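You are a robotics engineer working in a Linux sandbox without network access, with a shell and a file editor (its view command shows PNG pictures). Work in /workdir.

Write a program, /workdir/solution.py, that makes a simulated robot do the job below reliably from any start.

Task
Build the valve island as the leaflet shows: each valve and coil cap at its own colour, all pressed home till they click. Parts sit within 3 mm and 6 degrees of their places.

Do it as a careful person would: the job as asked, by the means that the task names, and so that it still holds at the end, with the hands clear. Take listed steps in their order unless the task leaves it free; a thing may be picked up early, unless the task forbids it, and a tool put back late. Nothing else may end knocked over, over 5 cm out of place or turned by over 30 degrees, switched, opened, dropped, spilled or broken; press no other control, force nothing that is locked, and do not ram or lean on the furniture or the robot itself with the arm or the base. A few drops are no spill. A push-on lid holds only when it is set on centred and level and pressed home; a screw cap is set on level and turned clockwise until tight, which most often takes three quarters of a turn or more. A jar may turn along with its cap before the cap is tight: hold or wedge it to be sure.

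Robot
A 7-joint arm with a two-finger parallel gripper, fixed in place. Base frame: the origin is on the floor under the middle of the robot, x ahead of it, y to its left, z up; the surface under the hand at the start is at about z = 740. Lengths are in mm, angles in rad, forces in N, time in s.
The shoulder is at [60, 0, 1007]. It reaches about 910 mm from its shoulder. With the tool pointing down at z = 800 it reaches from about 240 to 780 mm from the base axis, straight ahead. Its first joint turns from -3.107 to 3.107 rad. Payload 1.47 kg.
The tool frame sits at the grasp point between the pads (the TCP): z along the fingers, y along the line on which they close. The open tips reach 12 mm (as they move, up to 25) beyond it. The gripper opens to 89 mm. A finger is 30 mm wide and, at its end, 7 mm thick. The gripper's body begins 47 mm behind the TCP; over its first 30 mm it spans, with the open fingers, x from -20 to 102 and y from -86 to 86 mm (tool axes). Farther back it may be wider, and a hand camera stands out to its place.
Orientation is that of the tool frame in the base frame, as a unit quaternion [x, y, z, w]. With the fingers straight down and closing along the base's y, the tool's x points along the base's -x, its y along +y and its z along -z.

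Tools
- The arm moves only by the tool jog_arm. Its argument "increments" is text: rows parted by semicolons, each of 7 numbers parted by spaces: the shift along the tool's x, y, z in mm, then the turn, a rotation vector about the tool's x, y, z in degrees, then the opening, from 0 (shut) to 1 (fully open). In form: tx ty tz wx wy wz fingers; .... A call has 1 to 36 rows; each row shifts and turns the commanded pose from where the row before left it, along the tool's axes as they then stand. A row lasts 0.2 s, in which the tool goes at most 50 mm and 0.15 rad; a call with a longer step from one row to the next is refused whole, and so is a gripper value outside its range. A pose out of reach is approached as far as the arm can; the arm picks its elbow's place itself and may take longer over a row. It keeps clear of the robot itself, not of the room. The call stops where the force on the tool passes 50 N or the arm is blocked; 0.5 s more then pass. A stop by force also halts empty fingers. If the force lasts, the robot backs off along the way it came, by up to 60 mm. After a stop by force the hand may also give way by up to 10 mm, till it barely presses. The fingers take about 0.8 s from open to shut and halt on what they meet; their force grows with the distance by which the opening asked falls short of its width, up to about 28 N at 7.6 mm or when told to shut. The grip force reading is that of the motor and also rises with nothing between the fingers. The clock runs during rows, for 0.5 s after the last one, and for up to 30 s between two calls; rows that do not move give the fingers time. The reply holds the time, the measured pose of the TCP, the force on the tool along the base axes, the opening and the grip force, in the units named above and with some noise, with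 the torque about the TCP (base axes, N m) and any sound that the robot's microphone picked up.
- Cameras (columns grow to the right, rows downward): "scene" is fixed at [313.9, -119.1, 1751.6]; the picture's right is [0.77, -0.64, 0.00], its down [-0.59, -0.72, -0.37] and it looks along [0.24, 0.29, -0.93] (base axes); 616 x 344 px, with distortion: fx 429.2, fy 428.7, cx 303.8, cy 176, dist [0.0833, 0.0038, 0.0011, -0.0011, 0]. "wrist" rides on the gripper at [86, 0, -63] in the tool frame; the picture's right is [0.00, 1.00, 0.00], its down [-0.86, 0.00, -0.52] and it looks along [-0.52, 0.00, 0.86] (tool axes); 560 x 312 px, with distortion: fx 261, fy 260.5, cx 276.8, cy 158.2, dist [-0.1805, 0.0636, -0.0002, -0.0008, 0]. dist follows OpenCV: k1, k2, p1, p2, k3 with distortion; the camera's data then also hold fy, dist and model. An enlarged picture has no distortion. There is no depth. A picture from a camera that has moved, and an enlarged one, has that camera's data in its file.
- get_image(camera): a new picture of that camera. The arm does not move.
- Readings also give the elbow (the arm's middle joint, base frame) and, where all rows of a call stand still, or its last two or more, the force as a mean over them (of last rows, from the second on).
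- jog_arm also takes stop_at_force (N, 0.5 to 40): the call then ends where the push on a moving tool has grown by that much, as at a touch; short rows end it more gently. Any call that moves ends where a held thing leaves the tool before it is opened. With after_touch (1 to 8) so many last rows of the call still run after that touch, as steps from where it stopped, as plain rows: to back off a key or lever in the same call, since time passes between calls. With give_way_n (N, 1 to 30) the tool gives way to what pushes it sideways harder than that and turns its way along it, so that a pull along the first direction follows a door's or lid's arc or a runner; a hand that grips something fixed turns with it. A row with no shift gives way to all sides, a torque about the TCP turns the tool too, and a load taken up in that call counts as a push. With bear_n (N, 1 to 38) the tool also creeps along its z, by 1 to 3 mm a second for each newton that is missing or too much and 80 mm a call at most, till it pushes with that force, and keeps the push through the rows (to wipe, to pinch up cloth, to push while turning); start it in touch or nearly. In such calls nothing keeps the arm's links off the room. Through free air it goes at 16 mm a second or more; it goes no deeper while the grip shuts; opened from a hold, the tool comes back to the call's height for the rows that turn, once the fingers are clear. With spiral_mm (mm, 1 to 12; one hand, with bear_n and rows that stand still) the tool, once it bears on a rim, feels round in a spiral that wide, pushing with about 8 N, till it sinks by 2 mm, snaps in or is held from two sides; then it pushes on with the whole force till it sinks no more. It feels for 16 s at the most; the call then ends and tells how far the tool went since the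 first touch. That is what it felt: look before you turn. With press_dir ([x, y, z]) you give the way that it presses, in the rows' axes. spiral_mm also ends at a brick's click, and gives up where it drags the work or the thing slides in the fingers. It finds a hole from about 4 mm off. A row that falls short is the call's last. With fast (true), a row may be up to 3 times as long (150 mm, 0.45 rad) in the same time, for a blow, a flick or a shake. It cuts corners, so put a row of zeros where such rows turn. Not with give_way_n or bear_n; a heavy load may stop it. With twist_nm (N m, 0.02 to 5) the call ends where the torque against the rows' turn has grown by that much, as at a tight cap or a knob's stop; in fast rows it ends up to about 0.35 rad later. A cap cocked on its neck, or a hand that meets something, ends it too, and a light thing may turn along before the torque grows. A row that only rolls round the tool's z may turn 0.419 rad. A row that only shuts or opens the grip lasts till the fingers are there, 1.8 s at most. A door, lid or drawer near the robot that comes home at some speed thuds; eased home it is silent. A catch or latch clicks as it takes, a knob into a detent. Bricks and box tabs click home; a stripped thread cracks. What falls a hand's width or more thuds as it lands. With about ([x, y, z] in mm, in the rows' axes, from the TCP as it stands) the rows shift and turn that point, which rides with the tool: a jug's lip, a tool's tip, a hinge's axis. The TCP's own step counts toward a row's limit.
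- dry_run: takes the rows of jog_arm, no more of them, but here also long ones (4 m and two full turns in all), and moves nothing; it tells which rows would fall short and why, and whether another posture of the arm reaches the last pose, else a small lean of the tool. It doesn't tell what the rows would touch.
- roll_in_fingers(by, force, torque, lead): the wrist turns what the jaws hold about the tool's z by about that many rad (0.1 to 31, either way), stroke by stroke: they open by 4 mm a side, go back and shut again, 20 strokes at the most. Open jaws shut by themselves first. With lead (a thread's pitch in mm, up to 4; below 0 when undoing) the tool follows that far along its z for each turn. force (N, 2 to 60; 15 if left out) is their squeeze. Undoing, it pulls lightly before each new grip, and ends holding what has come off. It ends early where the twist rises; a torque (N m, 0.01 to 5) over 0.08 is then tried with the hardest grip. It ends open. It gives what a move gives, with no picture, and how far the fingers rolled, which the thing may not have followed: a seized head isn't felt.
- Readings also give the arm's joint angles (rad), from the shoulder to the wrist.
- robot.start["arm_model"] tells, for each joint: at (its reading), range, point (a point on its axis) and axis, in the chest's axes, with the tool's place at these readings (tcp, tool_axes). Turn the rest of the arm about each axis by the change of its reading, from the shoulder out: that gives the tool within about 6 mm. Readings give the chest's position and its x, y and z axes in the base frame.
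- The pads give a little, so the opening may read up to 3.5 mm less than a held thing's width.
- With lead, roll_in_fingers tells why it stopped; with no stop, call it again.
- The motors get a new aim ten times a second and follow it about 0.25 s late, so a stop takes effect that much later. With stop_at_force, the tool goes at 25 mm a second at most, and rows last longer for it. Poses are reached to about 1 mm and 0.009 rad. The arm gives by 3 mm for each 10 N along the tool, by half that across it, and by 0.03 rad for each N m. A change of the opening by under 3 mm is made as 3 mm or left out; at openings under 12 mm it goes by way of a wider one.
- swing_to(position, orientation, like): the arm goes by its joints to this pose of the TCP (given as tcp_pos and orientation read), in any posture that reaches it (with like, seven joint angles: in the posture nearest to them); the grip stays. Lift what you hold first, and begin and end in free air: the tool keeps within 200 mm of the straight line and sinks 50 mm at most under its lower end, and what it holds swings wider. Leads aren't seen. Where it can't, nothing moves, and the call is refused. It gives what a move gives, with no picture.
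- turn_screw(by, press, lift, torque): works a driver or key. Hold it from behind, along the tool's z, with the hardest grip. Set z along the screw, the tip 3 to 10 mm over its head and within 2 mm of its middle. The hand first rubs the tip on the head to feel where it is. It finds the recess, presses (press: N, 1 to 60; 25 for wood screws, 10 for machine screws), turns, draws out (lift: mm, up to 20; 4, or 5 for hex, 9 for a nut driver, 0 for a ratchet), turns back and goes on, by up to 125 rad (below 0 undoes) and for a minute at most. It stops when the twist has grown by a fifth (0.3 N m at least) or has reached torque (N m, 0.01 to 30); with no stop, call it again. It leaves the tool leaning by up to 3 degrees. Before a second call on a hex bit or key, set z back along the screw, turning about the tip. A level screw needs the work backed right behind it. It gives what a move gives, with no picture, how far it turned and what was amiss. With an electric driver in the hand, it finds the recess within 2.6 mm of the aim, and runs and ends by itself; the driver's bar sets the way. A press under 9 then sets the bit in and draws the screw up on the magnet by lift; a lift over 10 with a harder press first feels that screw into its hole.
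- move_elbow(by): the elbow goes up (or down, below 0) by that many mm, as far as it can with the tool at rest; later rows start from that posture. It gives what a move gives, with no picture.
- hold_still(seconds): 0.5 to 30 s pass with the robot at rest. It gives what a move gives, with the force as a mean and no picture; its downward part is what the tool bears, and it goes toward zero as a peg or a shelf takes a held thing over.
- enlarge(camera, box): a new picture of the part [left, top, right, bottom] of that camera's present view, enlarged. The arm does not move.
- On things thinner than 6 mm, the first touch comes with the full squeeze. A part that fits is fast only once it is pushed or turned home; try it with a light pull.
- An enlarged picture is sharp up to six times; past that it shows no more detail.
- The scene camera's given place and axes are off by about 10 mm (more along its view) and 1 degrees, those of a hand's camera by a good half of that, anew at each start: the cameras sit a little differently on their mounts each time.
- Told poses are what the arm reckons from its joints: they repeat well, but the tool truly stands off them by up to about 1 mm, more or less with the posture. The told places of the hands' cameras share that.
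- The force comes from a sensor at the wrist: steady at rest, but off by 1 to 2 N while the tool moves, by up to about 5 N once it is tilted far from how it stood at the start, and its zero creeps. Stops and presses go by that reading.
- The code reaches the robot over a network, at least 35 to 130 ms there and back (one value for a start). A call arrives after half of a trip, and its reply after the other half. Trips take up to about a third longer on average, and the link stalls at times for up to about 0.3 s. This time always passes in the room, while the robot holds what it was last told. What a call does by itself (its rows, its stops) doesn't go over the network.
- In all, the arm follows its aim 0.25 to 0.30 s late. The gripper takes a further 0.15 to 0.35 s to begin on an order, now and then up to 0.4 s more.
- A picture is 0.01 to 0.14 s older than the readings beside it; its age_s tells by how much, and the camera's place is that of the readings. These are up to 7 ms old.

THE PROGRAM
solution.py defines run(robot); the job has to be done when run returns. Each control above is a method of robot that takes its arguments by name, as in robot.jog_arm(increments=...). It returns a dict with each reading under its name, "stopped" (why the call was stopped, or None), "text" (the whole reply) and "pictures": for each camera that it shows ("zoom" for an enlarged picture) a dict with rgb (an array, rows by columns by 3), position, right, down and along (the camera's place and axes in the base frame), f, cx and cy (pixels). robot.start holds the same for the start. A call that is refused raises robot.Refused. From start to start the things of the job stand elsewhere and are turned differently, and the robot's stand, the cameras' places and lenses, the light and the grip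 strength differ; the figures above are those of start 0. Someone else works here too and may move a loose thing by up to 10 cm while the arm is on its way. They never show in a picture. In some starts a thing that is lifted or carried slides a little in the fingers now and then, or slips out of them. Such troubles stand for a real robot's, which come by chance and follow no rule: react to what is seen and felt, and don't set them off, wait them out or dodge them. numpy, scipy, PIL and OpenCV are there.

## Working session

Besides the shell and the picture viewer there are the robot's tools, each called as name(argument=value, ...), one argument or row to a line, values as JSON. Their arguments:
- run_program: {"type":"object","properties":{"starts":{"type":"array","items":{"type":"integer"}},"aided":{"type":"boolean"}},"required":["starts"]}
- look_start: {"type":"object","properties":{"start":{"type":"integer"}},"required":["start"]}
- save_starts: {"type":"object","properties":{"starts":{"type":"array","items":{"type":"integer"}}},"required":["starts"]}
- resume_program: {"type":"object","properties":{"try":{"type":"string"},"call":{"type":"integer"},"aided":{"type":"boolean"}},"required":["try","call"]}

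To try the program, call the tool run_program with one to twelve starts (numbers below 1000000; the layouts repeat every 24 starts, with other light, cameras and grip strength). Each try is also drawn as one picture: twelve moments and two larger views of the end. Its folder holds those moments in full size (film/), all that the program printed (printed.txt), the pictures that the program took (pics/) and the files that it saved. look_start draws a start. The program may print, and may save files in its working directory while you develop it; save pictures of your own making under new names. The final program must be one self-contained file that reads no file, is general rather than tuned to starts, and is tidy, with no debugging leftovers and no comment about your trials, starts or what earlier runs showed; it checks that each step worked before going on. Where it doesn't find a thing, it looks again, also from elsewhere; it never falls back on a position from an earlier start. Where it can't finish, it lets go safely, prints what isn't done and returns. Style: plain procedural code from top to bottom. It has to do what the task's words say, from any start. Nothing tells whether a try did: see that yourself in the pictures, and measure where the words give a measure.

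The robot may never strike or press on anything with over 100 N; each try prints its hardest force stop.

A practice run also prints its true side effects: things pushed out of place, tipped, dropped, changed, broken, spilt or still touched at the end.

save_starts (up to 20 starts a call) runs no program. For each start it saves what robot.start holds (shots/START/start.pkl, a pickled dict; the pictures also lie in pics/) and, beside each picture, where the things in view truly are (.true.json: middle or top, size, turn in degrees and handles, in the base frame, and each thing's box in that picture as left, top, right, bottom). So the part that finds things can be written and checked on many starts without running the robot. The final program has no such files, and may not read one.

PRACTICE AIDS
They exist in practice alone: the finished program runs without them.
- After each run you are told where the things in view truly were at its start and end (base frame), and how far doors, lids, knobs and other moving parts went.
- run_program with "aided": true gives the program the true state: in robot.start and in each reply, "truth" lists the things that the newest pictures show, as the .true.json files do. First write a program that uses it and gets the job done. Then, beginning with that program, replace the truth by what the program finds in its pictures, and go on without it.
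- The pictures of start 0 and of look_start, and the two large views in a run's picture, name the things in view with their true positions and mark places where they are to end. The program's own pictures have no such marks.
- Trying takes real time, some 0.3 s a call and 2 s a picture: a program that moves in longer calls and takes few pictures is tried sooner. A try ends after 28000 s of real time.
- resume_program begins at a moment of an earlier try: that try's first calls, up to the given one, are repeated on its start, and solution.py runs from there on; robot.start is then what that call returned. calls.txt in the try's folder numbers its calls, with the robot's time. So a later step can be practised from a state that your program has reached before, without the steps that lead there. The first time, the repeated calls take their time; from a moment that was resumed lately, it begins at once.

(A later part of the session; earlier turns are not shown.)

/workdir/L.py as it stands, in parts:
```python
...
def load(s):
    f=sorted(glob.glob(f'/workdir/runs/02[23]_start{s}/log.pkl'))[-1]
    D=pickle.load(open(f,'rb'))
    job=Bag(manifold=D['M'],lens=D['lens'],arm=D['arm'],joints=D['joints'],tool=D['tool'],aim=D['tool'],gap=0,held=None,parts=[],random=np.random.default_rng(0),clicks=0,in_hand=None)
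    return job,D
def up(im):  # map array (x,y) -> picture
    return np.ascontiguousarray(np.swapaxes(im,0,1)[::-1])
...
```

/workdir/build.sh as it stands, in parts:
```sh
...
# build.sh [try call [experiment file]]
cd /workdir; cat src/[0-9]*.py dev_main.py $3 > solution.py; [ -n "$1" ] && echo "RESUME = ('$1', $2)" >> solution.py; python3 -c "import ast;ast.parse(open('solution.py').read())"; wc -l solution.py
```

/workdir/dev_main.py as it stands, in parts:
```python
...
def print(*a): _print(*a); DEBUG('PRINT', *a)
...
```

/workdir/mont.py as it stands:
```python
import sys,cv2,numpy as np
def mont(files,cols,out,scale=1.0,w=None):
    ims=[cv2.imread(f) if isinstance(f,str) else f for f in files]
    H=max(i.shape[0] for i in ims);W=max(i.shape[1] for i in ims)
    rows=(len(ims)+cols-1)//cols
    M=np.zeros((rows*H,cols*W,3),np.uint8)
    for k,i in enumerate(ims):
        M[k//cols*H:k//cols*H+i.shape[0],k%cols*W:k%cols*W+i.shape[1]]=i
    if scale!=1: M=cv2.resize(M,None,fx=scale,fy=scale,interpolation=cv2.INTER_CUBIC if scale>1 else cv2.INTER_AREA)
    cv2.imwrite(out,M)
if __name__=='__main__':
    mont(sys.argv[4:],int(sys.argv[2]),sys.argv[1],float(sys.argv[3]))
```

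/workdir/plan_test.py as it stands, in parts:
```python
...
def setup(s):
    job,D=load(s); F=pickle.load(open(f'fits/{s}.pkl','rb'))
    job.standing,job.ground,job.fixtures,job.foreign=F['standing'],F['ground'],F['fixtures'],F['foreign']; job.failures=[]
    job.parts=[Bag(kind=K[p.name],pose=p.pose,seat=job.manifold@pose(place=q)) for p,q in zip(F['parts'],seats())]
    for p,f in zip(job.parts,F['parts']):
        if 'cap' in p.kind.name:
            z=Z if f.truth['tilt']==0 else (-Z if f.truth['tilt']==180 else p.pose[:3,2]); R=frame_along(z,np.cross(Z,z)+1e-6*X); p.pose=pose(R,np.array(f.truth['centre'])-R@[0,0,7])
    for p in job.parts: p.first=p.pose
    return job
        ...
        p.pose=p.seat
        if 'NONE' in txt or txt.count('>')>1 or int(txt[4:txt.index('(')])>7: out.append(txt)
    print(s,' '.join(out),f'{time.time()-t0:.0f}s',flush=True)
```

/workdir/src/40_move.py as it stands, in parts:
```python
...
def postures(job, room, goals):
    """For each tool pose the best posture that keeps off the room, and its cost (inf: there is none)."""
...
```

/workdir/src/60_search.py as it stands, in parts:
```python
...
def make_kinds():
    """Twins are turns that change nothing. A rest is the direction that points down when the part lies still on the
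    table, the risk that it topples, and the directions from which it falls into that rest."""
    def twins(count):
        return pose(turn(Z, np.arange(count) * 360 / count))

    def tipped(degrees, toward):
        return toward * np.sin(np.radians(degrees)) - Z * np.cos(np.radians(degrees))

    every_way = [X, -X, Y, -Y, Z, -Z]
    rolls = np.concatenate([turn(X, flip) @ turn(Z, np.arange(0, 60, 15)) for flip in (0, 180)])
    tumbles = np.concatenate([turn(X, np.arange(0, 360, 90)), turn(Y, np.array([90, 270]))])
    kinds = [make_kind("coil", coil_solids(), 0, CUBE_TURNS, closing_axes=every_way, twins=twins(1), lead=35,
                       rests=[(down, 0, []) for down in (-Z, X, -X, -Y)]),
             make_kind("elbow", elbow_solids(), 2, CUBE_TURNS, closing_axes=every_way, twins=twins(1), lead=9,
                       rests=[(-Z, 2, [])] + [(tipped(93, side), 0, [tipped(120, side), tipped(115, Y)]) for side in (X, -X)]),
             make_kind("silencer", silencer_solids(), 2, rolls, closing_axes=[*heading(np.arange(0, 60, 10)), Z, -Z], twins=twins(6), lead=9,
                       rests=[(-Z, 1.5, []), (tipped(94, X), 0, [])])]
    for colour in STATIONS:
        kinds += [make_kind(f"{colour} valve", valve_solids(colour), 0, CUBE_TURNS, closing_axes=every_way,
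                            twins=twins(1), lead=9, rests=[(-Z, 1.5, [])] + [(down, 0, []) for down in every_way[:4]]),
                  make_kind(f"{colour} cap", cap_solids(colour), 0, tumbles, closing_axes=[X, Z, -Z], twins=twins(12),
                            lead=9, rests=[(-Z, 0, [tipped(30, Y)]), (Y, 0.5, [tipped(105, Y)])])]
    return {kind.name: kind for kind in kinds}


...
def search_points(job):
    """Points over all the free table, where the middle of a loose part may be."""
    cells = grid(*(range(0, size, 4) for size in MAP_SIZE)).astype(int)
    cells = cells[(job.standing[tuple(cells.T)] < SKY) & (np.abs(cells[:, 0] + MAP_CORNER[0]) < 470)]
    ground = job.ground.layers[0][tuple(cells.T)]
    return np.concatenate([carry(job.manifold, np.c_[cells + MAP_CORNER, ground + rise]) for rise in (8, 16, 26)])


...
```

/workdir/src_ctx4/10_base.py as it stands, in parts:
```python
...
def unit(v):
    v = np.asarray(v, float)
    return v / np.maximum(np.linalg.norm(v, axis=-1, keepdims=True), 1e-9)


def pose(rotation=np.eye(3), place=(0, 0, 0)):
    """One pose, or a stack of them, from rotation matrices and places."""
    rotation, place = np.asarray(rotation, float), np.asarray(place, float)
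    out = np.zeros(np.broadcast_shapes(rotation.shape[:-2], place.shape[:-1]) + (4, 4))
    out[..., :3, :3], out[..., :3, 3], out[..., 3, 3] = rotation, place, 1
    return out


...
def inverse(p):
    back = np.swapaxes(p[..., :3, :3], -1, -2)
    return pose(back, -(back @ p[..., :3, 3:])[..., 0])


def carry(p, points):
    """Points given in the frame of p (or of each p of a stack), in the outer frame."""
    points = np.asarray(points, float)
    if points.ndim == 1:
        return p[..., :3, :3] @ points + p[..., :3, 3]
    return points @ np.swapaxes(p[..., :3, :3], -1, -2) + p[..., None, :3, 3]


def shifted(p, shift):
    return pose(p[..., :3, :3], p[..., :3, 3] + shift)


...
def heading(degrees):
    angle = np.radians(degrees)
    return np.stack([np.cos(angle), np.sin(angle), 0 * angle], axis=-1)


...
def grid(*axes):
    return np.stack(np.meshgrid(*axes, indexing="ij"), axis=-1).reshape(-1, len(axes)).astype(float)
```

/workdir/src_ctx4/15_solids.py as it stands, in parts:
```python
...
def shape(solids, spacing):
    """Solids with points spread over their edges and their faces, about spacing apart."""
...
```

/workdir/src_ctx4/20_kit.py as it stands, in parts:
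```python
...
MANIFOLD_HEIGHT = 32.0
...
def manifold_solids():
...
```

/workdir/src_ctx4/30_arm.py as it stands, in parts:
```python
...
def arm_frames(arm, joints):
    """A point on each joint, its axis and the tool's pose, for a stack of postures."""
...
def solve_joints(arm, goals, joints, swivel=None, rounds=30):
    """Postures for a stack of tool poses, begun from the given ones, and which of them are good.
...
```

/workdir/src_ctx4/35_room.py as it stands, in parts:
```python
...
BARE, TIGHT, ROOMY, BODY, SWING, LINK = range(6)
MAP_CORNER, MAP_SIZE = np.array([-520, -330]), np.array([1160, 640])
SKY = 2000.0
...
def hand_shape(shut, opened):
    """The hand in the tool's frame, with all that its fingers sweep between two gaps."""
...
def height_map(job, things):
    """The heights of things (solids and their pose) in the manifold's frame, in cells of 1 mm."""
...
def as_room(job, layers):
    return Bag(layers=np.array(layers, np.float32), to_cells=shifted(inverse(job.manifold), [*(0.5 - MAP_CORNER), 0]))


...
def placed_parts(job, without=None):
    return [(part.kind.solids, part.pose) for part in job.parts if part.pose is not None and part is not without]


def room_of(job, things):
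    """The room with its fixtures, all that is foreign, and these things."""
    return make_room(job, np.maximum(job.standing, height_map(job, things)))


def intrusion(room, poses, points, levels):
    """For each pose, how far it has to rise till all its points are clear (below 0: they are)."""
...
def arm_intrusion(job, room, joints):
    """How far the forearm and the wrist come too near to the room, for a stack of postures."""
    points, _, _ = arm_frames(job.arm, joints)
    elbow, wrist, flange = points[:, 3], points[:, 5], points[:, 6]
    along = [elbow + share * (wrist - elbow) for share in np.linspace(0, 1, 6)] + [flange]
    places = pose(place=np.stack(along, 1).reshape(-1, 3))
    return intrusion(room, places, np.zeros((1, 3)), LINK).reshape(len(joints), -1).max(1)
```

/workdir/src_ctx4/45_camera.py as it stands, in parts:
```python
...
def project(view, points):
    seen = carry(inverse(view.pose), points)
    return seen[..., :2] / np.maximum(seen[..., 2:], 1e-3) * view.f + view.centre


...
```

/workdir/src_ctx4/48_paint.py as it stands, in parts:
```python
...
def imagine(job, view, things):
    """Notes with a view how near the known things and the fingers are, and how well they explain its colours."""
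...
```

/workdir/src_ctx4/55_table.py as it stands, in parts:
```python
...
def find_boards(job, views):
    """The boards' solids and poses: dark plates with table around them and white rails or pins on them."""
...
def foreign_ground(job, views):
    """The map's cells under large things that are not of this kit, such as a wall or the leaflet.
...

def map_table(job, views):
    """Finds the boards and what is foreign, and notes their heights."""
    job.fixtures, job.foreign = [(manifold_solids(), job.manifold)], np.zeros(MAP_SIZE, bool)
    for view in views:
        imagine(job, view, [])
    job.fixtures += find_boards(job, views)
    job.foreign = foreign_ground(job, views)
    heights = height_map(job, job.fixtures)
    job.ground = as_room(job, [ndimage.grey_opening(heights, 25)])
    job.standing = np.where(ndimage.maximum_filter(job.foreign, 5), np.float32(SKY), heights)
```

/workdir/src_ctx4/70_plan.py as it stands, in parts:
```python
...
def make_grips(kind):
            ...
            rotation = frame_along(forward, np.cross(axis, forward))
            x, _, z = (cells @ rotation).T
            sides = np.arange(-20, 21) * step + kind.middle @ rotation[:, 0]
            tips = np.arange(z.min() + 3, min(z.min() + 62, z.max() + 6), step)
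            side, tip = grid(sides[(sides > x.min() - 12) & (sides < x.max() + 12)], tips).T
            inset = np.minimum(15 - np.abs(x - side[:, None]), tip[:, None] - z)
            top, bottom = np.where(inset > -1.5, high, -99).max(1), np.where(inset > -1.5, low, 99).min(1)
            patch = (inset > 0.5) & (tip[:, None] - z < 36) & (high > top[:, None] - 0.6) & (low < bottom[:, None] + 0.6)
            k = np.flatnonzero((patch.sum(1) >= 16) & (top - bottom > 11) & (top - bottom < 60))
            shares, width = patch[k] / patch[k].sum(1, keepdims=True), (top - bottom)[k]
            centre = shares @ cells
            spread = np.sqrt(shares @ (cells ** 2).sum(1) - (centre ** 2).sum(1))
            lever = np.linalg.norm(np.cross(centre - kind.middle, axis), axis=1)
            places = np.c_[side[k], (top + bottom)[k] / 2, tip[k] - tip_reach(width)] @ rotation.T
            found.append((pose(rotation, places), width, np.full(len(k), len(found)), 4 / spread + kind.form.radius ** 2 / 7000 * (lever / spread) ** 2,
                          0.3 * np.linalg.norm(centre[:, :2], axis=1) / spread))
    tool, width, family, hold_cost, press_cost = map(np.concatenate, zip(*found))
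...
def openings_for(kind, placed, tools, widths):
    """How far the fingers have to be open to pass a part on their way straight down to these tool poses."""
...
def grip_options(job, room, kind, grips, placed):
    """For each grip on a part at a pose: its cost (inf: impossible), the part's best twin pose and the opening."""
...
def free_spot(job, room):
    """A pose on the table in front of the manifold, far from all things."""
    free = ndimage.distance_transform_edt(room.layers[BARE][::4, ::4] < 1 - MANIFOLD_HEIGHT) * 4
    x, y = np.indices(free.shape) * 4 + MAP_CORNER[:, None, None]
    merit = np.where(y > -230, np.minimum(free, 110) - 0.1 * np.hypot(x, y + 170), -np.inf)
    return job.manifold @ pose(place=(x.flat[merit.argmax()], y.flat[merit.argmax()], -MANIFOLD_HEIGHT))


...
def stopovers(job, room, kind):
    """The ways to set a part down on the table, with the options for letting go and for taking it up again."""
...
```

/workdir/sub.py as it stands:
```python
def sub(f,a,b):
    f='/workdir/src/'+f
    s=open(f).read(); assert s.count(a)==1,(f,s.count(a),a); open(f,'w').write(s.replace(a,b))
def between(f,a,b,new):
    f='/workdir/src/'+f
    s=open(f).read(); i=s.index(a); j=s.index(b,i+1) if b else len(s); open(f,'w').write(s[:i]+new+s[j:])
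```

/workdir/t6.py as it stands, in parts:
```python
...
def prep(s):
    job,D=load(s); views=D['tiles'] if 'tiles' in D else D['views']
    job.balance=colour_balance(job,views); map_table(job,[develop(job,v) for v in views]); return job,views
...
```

View /workdir/v/a.png

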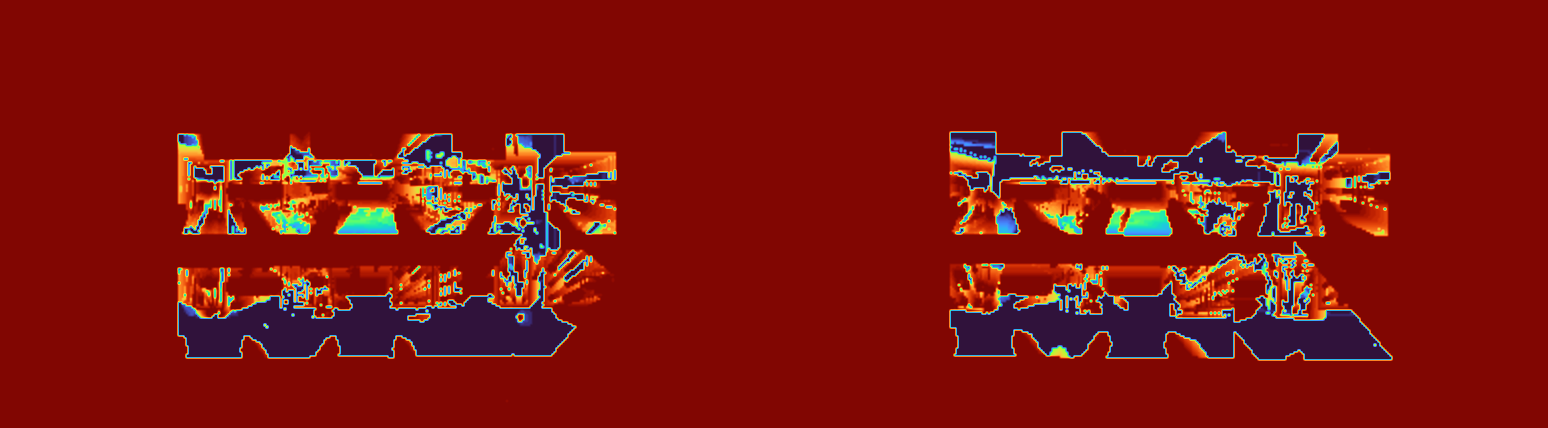

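```bash
cd /workdir && python3 - <<'E'
import json,glob
from L import *
seen={}
for s in range(24):
    job,D=load(s)
    for f in glob.glob(f'/workdir/shots/{s}/pics/*.true.json'):
        T=json.load(open(f)); T=T['things'] if isinstance(T,dict) else T
        for t in T:
            if not any(w in t['name'] for w in ('coil','silencer','elbow',' valve')) and 'centre' in t: seen.setdefault(t['name'],[]).append([*carry(inverse(job.manifold),t['centre'])[:2],t['size'][0],t['size'][1],t['foot_top_z'][1]-740])
for n,v in seen.items(): v=np.array(v); print(n,len(v),v.min(0).round(),v.max(0).round())
E
cat > t7.py <<'E'
from t6 import *
job,views=prep(10)
sel=[v for v in views if np.linalg.norm(project(v,carry(job.manifold,[440,40,0]))/v.bins.shape[::-1]-.5,np.inf)<.45]
mont([v.rgb[...,::-1] for v in sel[:4]],2,'v/a.png',1)
E
python3 t7.py
```

```text
clear barrel 14 [523. -66.  54.  54.  79.] [525. -64.  54.  54.  79.]
valve board 12 [-264. -111.  152.  244.   21.] [-211.   11.  152.  244.   21.]
stop tube 8 [430. -66.  25.  25.  29.] [432. -65.  25.  25.  29.]
```

View /workdir/v/a.png

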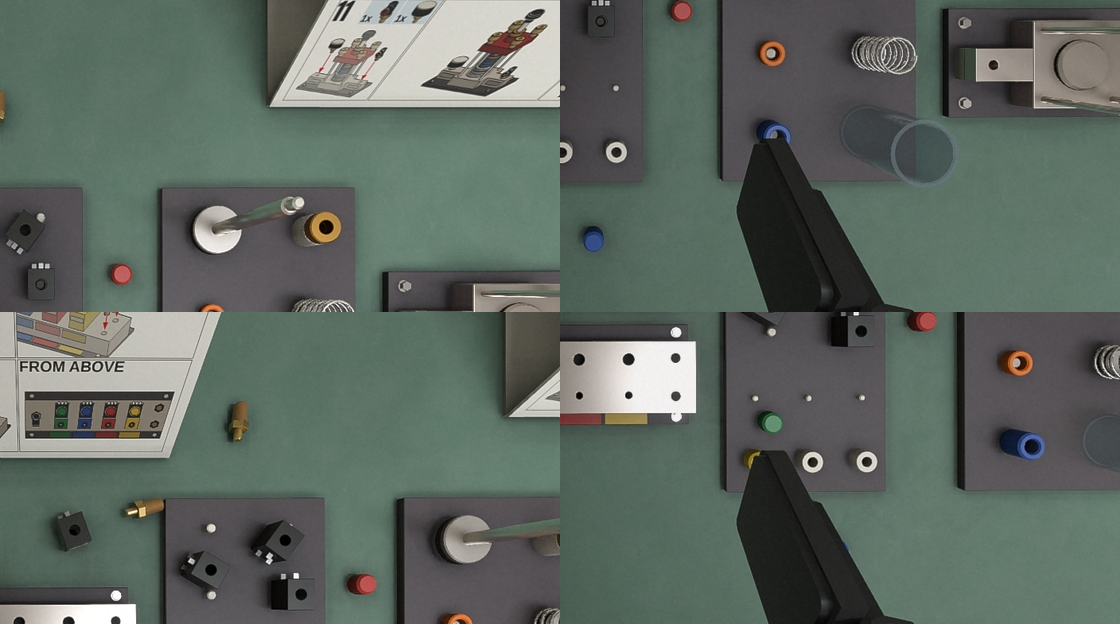

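```bash
cd /workdir && python3 - <<'E'
from sub import *
between('55_table.py','def map_table(',None,'''def foreign_heights(foreign):
    """The room to leave over foreign things, from the table up.

    A leaflet at the back leans away on its stand, a wall runs all along the table, and other kit lies on boards.
    """
    y = np.arange(MAP_SIZE[1])
    from_front = y - np.maximum.accumulate(np.where(foreign, -SKY, y), axis=1)
    pieces = ndimage.label(foreign)[0]
    boards = np.minimum(150, 15 + 3.5 * ndimage.distance_transform_edt(foreign))
    return foreign * np.where(np.isin(pieces, pieces[:, -1]), 10 + 2 * from_front, boards)


def note_heights(job):
    heights = height_map(job, job.fixtures)
    job.ground = as_room(job, [ndimage.grey_opening(heights, 25)])
    foreign = foreign_heights(ndimage.maximum_filter(job.foreign, 5)) - MANIFOLD_HEIGHT
    job.standing = np.maximum(heights, foreign.astype(np.float32))


def map_table(job, views):
    """Finds the boards and what is foreign, and notes their heights."""
    job.fixtures, job.foreign = [(manifold_solids(), job.manifold)], np.zeros(MAP_SIZE, bool)
    for view in views:
        imagine(job, view, [])
    job.fixtures += find_boards(job, views)
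    job.foreign = foreign_ground(job, views)
    note_heights(job)
''')
sub('60_search.py','(job.standing[tuple(cells.T)] < SKY)','~job.foreign[tuple(cells.T)]')
import re
for f in ('R.py','dev_main.py'):
    s=open(f).read(); s,n=re.subn(r"h ?= ?height_map\(job, ?job.fixtures\);.*","note_heights(job)",s); assert n==1; open(f,'w').write(s)
s=open('plan_test.py').read().replace("job.failures=[]","job.failures=[]; note_heights(job)")
s=s.replace("if 'NONE' in txt or txt.count('>')>1 or int(txt[4:txt.index('(')])>7:","if 'NONE' in txt or txt.count('>')>2:")
open('plan_test.py','w').write(s)
E
./par.sh plan_test.py $(seq 0 23)
```

```text
kinds 6.6 {'coil': 26287, 'elbow': 18111, 'silencer': 13387, 'green valve': 13422, 'green cap': 10043, 'blue valve': 13422, 'blue cap': 10043, 'red valve': 13422, 'red cap': 10043, 'yellow valve': 13422, 'yellow cap': 10043}
0  22s
2  25s
4  23s
6 sil:NONE!![#9 now inf first inf at [347. 106. -25.] tilt 96] 31s
8 elb:NONE!![#8 now 0.0 first 0.0 at [ -35. -105.  -13.] tilt 165] 26s
10 sil:NONE!![#9 now 0.6 first 0.6 at [232. 212. -25.] tilt 94] sil:NONE!![#10 now 0.1 first 0.1 at [147. 125. -25.] tilt 96] 26s
12 val:NONE!![#2 now inf first inf at [-344.    8.  -14.] tilt 66] sil:NONE!![#10 now 0.1 first 0.0 at [ -1. -97. -25.] tilt 95] elb:NONE!![#8 now 0.1 first 0.1 at [-100.  137.  -21.] tilt 176] 26s
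14  23s
16 elb:NONE!![#8 now inf first inf at [ 95.  46. -20.] tilt 84] 24s
18  15s
20 sil:NONE!![#9 now 0.0 first 0.0 at [ -7.  89. -25.] tilt 95] 25s
22  17s
1  23s
3  22s
5  22s
7  15s
9 sil:NONE!![#9 now 0.2 first 0.2 at [ 222. -124.  -25.] tilt 94] 21s
11 coi:NONE!![#4 now inf first inf at [245. 226. -19.] tilt 1] 21s
13 coi:NONE!![#4 now inf first inf at [353.  98. -18.] tilt 1] sil:NONE!![#9 now 0.1 first 0.1 at [ 85. 111. -24.] tilt 92] 24s
15 elb:NONE!![#8 now 0.0 first 0.0 at [ 36.  95. -20.] tilt 179] 21s
17 sil:NONE!![#9 now 0.1 first 0.1 at [ 41. 151. -25.] tilt 96] 26s
19 sil:NONE!![#10 now 0.1 first 0.1 at [ 71.  85. -25.] tilt 96] 25s
21 sil:NONE!![#10 now 0.5 first 0.0 at [ 69. -49. -21.] tilt 79] elb:NONE!![#8 now 0.1 first 0.1 at [-85. 114. -20.] tilt 179] 24s
23  38s
```

```bash
cd /workdir && cat > t8.py <<'E'
from plan_test import *
for a in sys.argv[1:]:
    s,i=map(int,a.split(':')); job=setup(s)
    order=[0,1,2,3,4,5,6,7,11,12,13,14,9,10,8]
    for j in order[:order.index(i)]: job.parts[j].pose=job.parts[j].seat
    p=job.parts[i]; kind=p.kind; g=kind.grips; room=room_of(job,placed_parts(job,without=p))
    take=grip_options(job,room,kind,g,p.pose); seat=grip_options(job,room,kind,g,p.seat)
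    ax=np.abs(g.tool[:,:3,1]).argmax(1)
    print(a,'take',[int(np.isfinite(take.cost[ax==k]).sum()) for k in range(3)],'seat',[int(np.isfinite(seat.cost[ax==k]).sum()) for k in range(3)],'spot',carry(inverse(job.manifold),free_spot(job,room)[:3,3]).round(),'down',-p.pose[2,:3].round(2))
    if np.isfinite(take.cost.min()):
      for st in stopovers(job,room,kind)[:8]: print('   put',np.isfinite(st.put.cost).sum(),'take&put',np.isfinite(st.put.cost+take.cost).sum(),'take2&seat',np.isfinite(st.take.cost+seat.cost).sum())
E
python3 t8.py 9:9 20:9 15:8 2>&1 | tail -40
```

```text
9:9 take [113, 0, 0] seat [2688, 516, 0] spot [   0. -170.  -32.] down [0.02 1.   0.08]
   put 4098 take&put 0 take2&seat 3145
   put 291 take&put 0 take2&seat 2
   put 4098 take&put 0 take2&seat 3145
   put 307 take&put 0 take2&seat 2
   put 4098 take&put 0 take2&seat 3145
   put 305 take&put 0 take2&seat 0
   put 4098 take&put 0 take2&seat 3145
   put 310 take&put 0 take2&seat 2
20:9 take [95, 2, 0] seat [2662, 516, 0] spot [   0. -170.  -32.] down [0.86 0.5  0.09]
   put 4098 take&put 0 take2&seat 3145
   put 291 take&put 0 take2&seat 2
   put 4098 take&put 0 take2&seat 3145
   put 307 take&put 0 take2&seat 2
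   put 4098 take&put 0 take2&seat 3145
   put 301 take&put 0 take2&seat 0
   put 4098 take&put 0 take2&seat 3145
   put 307 take&put 0 take2&seat 2
15:8 take [257, 0, 0] seat [276, 534, 0] spot [   0. -170.  -32.] down [-0.01 -0.02  1.  ]
   put 2610 take&put 0 take2&seat 680
   put 377 take&put 0 take2&seat 2
   put 127 take&put 0 take2&seat 2
   put 977 take&put 0 take2&seat 2
   put 388 take&put 0 take2&seat 0
   put 99 take&put 0 take2&seat 0
   put 977 take&put 0 take2&seat 0
   put 2925 take&put 0 take2&seat 547
```

```bash
cd /workdir && python3 - <<'E'
from sub import *
sub('60_search.py','rests=[(-Z, 1.5, []), (tipped(94, X), 0, [])])]','rests=[(-Z, 1.5, [])] + [(tipped(94, heading(roll)), 0, [tipped(94, heading(roll + 15))]) for roll in (0, 30)])]')
sub('70_plan.py','patch.sum(1) >= 16','patch.sum(1) >= 10')
E
cat > t9.py <<'E'
from plan_test import *
ims=[]
for a in sys.argv[1:]:
    s,i=map(int,a.split(':')); job=setup(s); D=load(s)[1]
    p=job.parts[i]; kind=p.kind; g=kind.grips; room=room_of(job,placed_parts(job,without=p))
    c=carry(p.pose,kind.middle); V=sorted(D['tiles'],key=lambda v:np.abs(project(v,c)/v.rgb.shape[1::-1]-.5).max())[:2]
    for v in V:
        im=cv2.getRectSubPix((255*(v.rgb[...,::-1]/255.)**.7).astype(np.uint8),(130,130),tuple(map(float,project(v,c)))); ims.append(cv2.resize(im,None,fx=2.2,fy=2.2,interpolation=cv2.INTER_CUBIC))
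    tools=((p.pose@kind.twins)[:,None]@g.tool).reshape(-1,4,4); w=np.tile(g.width,len(kind.twins))
    lean=np.degrees(np.arccos(-tools[:,2,2].clip(-1,1))); roll=np.degrees(np.arcsin(np.abs(tools[:,2,1]).clip(0,1)))
    k=np.flatnonzero((lean<64)&(roll<45)); k=k[intrusion(room,tools[k],grid((-14,14),(0,),(20,)),BARE)<30]
    op=np.ceil(openings_for(kind,p.pose,tools[k],w[k])/2)*2; res=np.full(len(k),99.); bare=res.copy()
    gaps=np.c_[w[k]//3*3,op]
    for gap in np.unique(gaps,axis=0):
        if gap[1]<88: m=(gaps==gap).all(1); h=hand_shape(*gap); res[m]=intrusion(room,tools[k[m]],h.points,h.levels); bare[m]=intrusion(room,tools[k[m]],h.points,0)
    ok=k[res<0]
    print(a,kind.name,'radius',np.linalg.norm(c[:2]).round(),'cands',len(k),'clear',len(ok),'min',res.min().round(1),'bare clear',(bare<0).sum(),'posture ok',np.isfinite(postures(job,room,tools[ok])[1]).sum() if len(ok) else 0,'high',np.isfinite(postures(job,room,shifted(tools[ok],90*Z))[1]).sum() if len(ok) else 0)
mont(ims,4,'v/a.png',1)
E
python3 t9.py 6:9 12:2 16:8 11:4 13:4 0:8
```

```text
6:9 silencer radius 764.0 cands 16604 clear 103 min -5.9 bare clear 242 posture ok 16 high 16
12:2 red valve radius 893.0 cands 2159 clear 138 min -23.3 bare clear 186 posture ok 11 high 23
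16:8 elbow radius 650.0 cands 3074 clear 38 min -6.4 bare clear 55 posture ok 38 high 38
11:4 coil radius 856.0 cands 7026 clear 688 min -21.4 bare clear 1038 posture ok 0 high 0
13:4 coil radius 795.0 cands 7042 clear 365 min -22.6 bare clear 646 posture ok 0 high 0
0:8 elbow radius 658.0 cands 3066 clear 18 min -4.5 bare clear 44 posture ok 18 high 18
```

View /workdir/v/a.png

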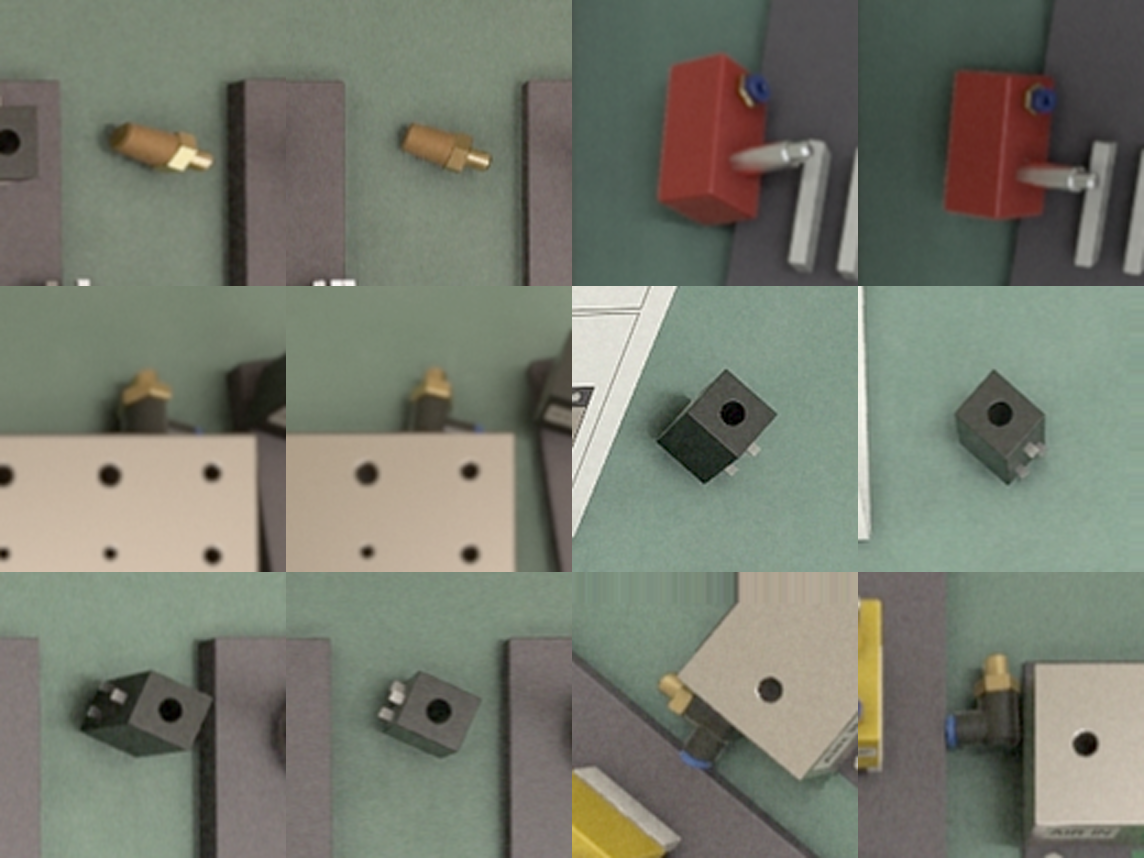

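```bash
cd /workdir && cat >> t9.py <<'E'
    G=tools[ok]
    for sw in (0,0.7,-0.7):
        b=np.arctan2(G[:,1,3],G[:,0,3]); seeds=np.tile([0,0.3,sw,1.6,0,1.2,0],(len(G),1)); seeds[:,0]=b-.7*sw; seeds[:,6]=b-np.arctan2(G[:,0,1],-G[:,1,1])
        q,good=solve_joints(job.arm,G,seeds,sw); pts,axes,tool=arm_frames(job.arm,q)
        err=np.linalg.norm(tool[:,:3,3]-G[:,:3,3],axis=1); rates=np.concatenate([np.cross(axes,tool[:,None,:3,3]-pts)/300,axes],axis=2); ev=np.linalg.eigvalsh(np.swapaxes(rates,1,2)@rates)[:,0]
        r=err<1; print('   sw',sw,'reach',r.sum(),'good',good.sum(),'max ev',ev[r].max(initial=0).round(4),'max q4',q[r,3].max(initial=0).round(2),'link',arm_intrusion(job,room,q[r]).min().round() if r.any() else None,'leans',np.unique(lean[ok][r].round(-1)),'of',np.unique(lean[ok].round(-1)))
E
python3 - <<'E'
s=open('/workdir/t9.py').read().replace("mont(ims,4,'v/a.png',1)\n",""); open('/workdir/t9.py','w').write(s)
E
python3 t9.py 6:9 12:2 11:4 13:4; python3 -c "
from L import *
j,D=load(0); print(j.arm.limits.round(2), j.arm.points.round(), j.arm.at.round(2))
for s in range(24): print(s,carry(inverse(load(s)[0].manifold),[0,0,0])[:2].round(),end=' ')"
```

```text
6:9 silencer radius 764.0 cands 16604 clear 103 min -5.9 bare clear 242 posture ok 16 high 16
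   sw 0 reach 16 good 16 max ev 0.0523 max q4 1.11 link -70.0 leans [10. 40.] of [10. 20. 40. 50.]
   sw 0.7 reach 16 good 16 max ev 0.0525 max q4 1.07 link -70.0 leans [10. 40.] of [10. 20. 40. 50.]
   sw -0.7 reach 16 good 16 max ev 0.0519 max q4 1.08 link -70.0 leans [10. 40.] of [10. 20. 40. 50.]
12:2 red valve radius 893.0 cands 2159 clear 138 min -23.3 bare clear 186 posture ok 11 high 23
   sw 0 reach 18 good 10 max ev 0.0246 max q4 0.77 link -37.0 leans [50.] of [10. 20. 40. 50.]
   sw 0.7 reach 20 good 11 max ev 0.0294 max q4 0.85 link -37.0 leans [50.] of [10. 20. 40. 50.]
   sw -0.7 reach 16 good 10 max ev 0.0265 max q4 0.75 link -37.0 leans [50.] of [10. 20. 40. 50.]
11:4 coil radius 856.0 cands 7026 clear 688 min -21.4 bare clear 1038 posture ok 0 high 0
   sw 0 reach 0 good 0 max ev 0.0 max q4 0.0 link None leans [] of [ 0. 10. 20. 30. 40. 50. 60.]
   sw 0.7 reach 0 good 0 max ev 0.0 max q4 0.0 link None leans [] of [ 0. 10. 20. 30. 40. 50. 60.]
   sw -0.7 reach 0 good 0 max ev 0.0 max q4 0.0 link None leans [] of [ 0. 10. 20. 30. 40. 50. 60.]
13:4 coil radius 795.0 cands 7042 clear 365 min -22.6 bare clear 646 posture ok 0 high 0
   sw 0 reach 0 good 0 max ev 0.0 max q4 0.0 link None leans [] of [ 0. 10. 30. 40.]
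   sw 0.7 reach 0 good 0 max ev 0.0 max q4 0.0 link None leans [] of [ 0. 10. 30. 40.]
   sw -0.7 reach 0 good 0 max ev 0.0 max q4 0.0 link None leans [] of [ 0. 10. 30. 40.]
[[-3.05  3.05]
 [-2.02  2.06]
 [-3.05  3.05]
 [-0.05  3.16]
 [-3.05  3.05]
 [-1.66  3.11]
 [-3.05  3.05]] [[  60.    0. 1007.]
 [  60.    0. 1007.]
 [  67.   -4. 1300.]
 [ 108.  -37. 1298.]
 [ 382. -253. 1260.]
 [ 382. -253. 1260.]
 [ 441. -301. 1163.]] [-0.61  0.03 -0.06  1.87  0.    1.24  2.47]
0 [ 131. -578.] 1 [ 280. -628.] 2 [ 232. -576.] 3 [ 181. -577.] 4 [ 331. -577.] 5 [ 181. -577.] 6 [ 130. -626.] 7 [ 181. -576.] 8 [ 281. -576.] 9 [ 181. -577.] 10 [ 330. -577.] 11 [ 181. -628.] 12 [ 331. -577.] 13 [ 179. -677.] 14 [ 181. -627.] 15 [  81. -576.] 16 [ 281. -577.] 17 [ 281. -577.] 18 [ 232. -577.] 19 [ 281. -627.] 20 [ 181. -576.] 21 [ 281. -626.] 22 [ 181. -577.] 23 [ 331. -577.] 
```

```bash
cd /workdir && cat >> t9.py <<'E'
    rad=unit(c*[1,1,0]); tan=np.cross(Z,rad)
    back=-tools[k][:,:3,2]; key=np.c_[(back@-rad).round(1),(back@tan).round(1)]
    for u in np.unique(key,axis=0):
        m=(key==u).all(1); j=k[m][res[m].argmin()]; jj,cc=postures(job,None,tools[[j]])
        if u[0]>0: print('     lean in/side',u,'intr',res[m].min().round(1),'reach',np.isfinite(cc[0]), 'q',jj[0].round(1))
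E
python3 t9.py 11:4 13:4 | grep -v "   sw"
```

```text
11:4 coil radius 856.0 cands 7026 clear 688 min -21.4 bare clear 1038 posture ok 0 high 0
     lean in/side [ 0.2 -0.2] intr -20.5 reach False q [-0.8  1.2 -0.4  0.8  0.7  1.1  1.9]
     lean in/side [0.2 0.2] intr 97.5 reach False q [-0.9  1.6 -0.5  0.1  0.4  1.3  0.7]
     lean in/side [ 0.3 -0.4] intr -20.3 reach False q [-1.1  1.6 -0.6 -0.   1.1  1.3  1.9]
     lean in/side [ 0.4 -0.6] intr -20.0 reach False q [-0.9  1.5 -0.7  0.4  1.5  1.2 -1.6]
     lean in/side [0.4 0.3] intr 79.7 reach True q [-0.8  1.2 -0.   0.9 -0.5  0.7 -2.1]
     lean in/side [ 0.5 -0.7] intr 14.4 reach False q [-0.9  1.5 -0.8  0.7  2.   1.2 -1.8]
     lean in/side [0.6 0.4] intr 70.1 reach True q [-0.8  1.1 -0.   1.1 -1.1  0.5 -1.6]
     lean in/side [0.7 0.5] intr 69.8 reach True q [-0.8  1.1 -0.   1.1 -1.6  0.6  2. ]
13:4 coil radius 795.0 cands 7042 clear 365 min -22.6 bare clear 646 posture ok 0 high 0
     lean in/side [ 0.1 -0.7] intr 90.9 reach False q [-1.3  1.6 -0.7  0.2  1.5  1.6 -1.8]
     lean in/side [ 0.1 -0.5] intr 65.7 reach False q [-1.3  1.6 -0.6 -0.   1.1  1.5 -1.6]
     lean in/side [ 0.1 -0.3] intr 27.0 reach False q [-1.1  1.5 -0.5  0.1  0.8  1.5 -1.5]
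     lean in/side [ 0.2 -0.9] intr 118.7 reach False q [-1.3  1.6 -0.8  0.3  1.9  1.7 -1.9]
     lean in/side [0.3 0. ] intr 38.9 reach True q [-1.5  1.1  0.7  1.2 -0.9  0.8 -2.6]
     lean in/side [0.5 0.1] intr 23.8 reach True q [-1.1  0.9 -0.   1.6 -0.2  0.2  0.4]
     lean in/side [0.7 0.1] intr 12.8 reach True q [-0.9  0.9 -0.1  1.7  0.3 -0.3 -0. ]
     lean in/side [0.9 0.2] intr 13.4 reach True q [-1.   1.  -0.   1.7  0.3 -0.6 -0.1]
```

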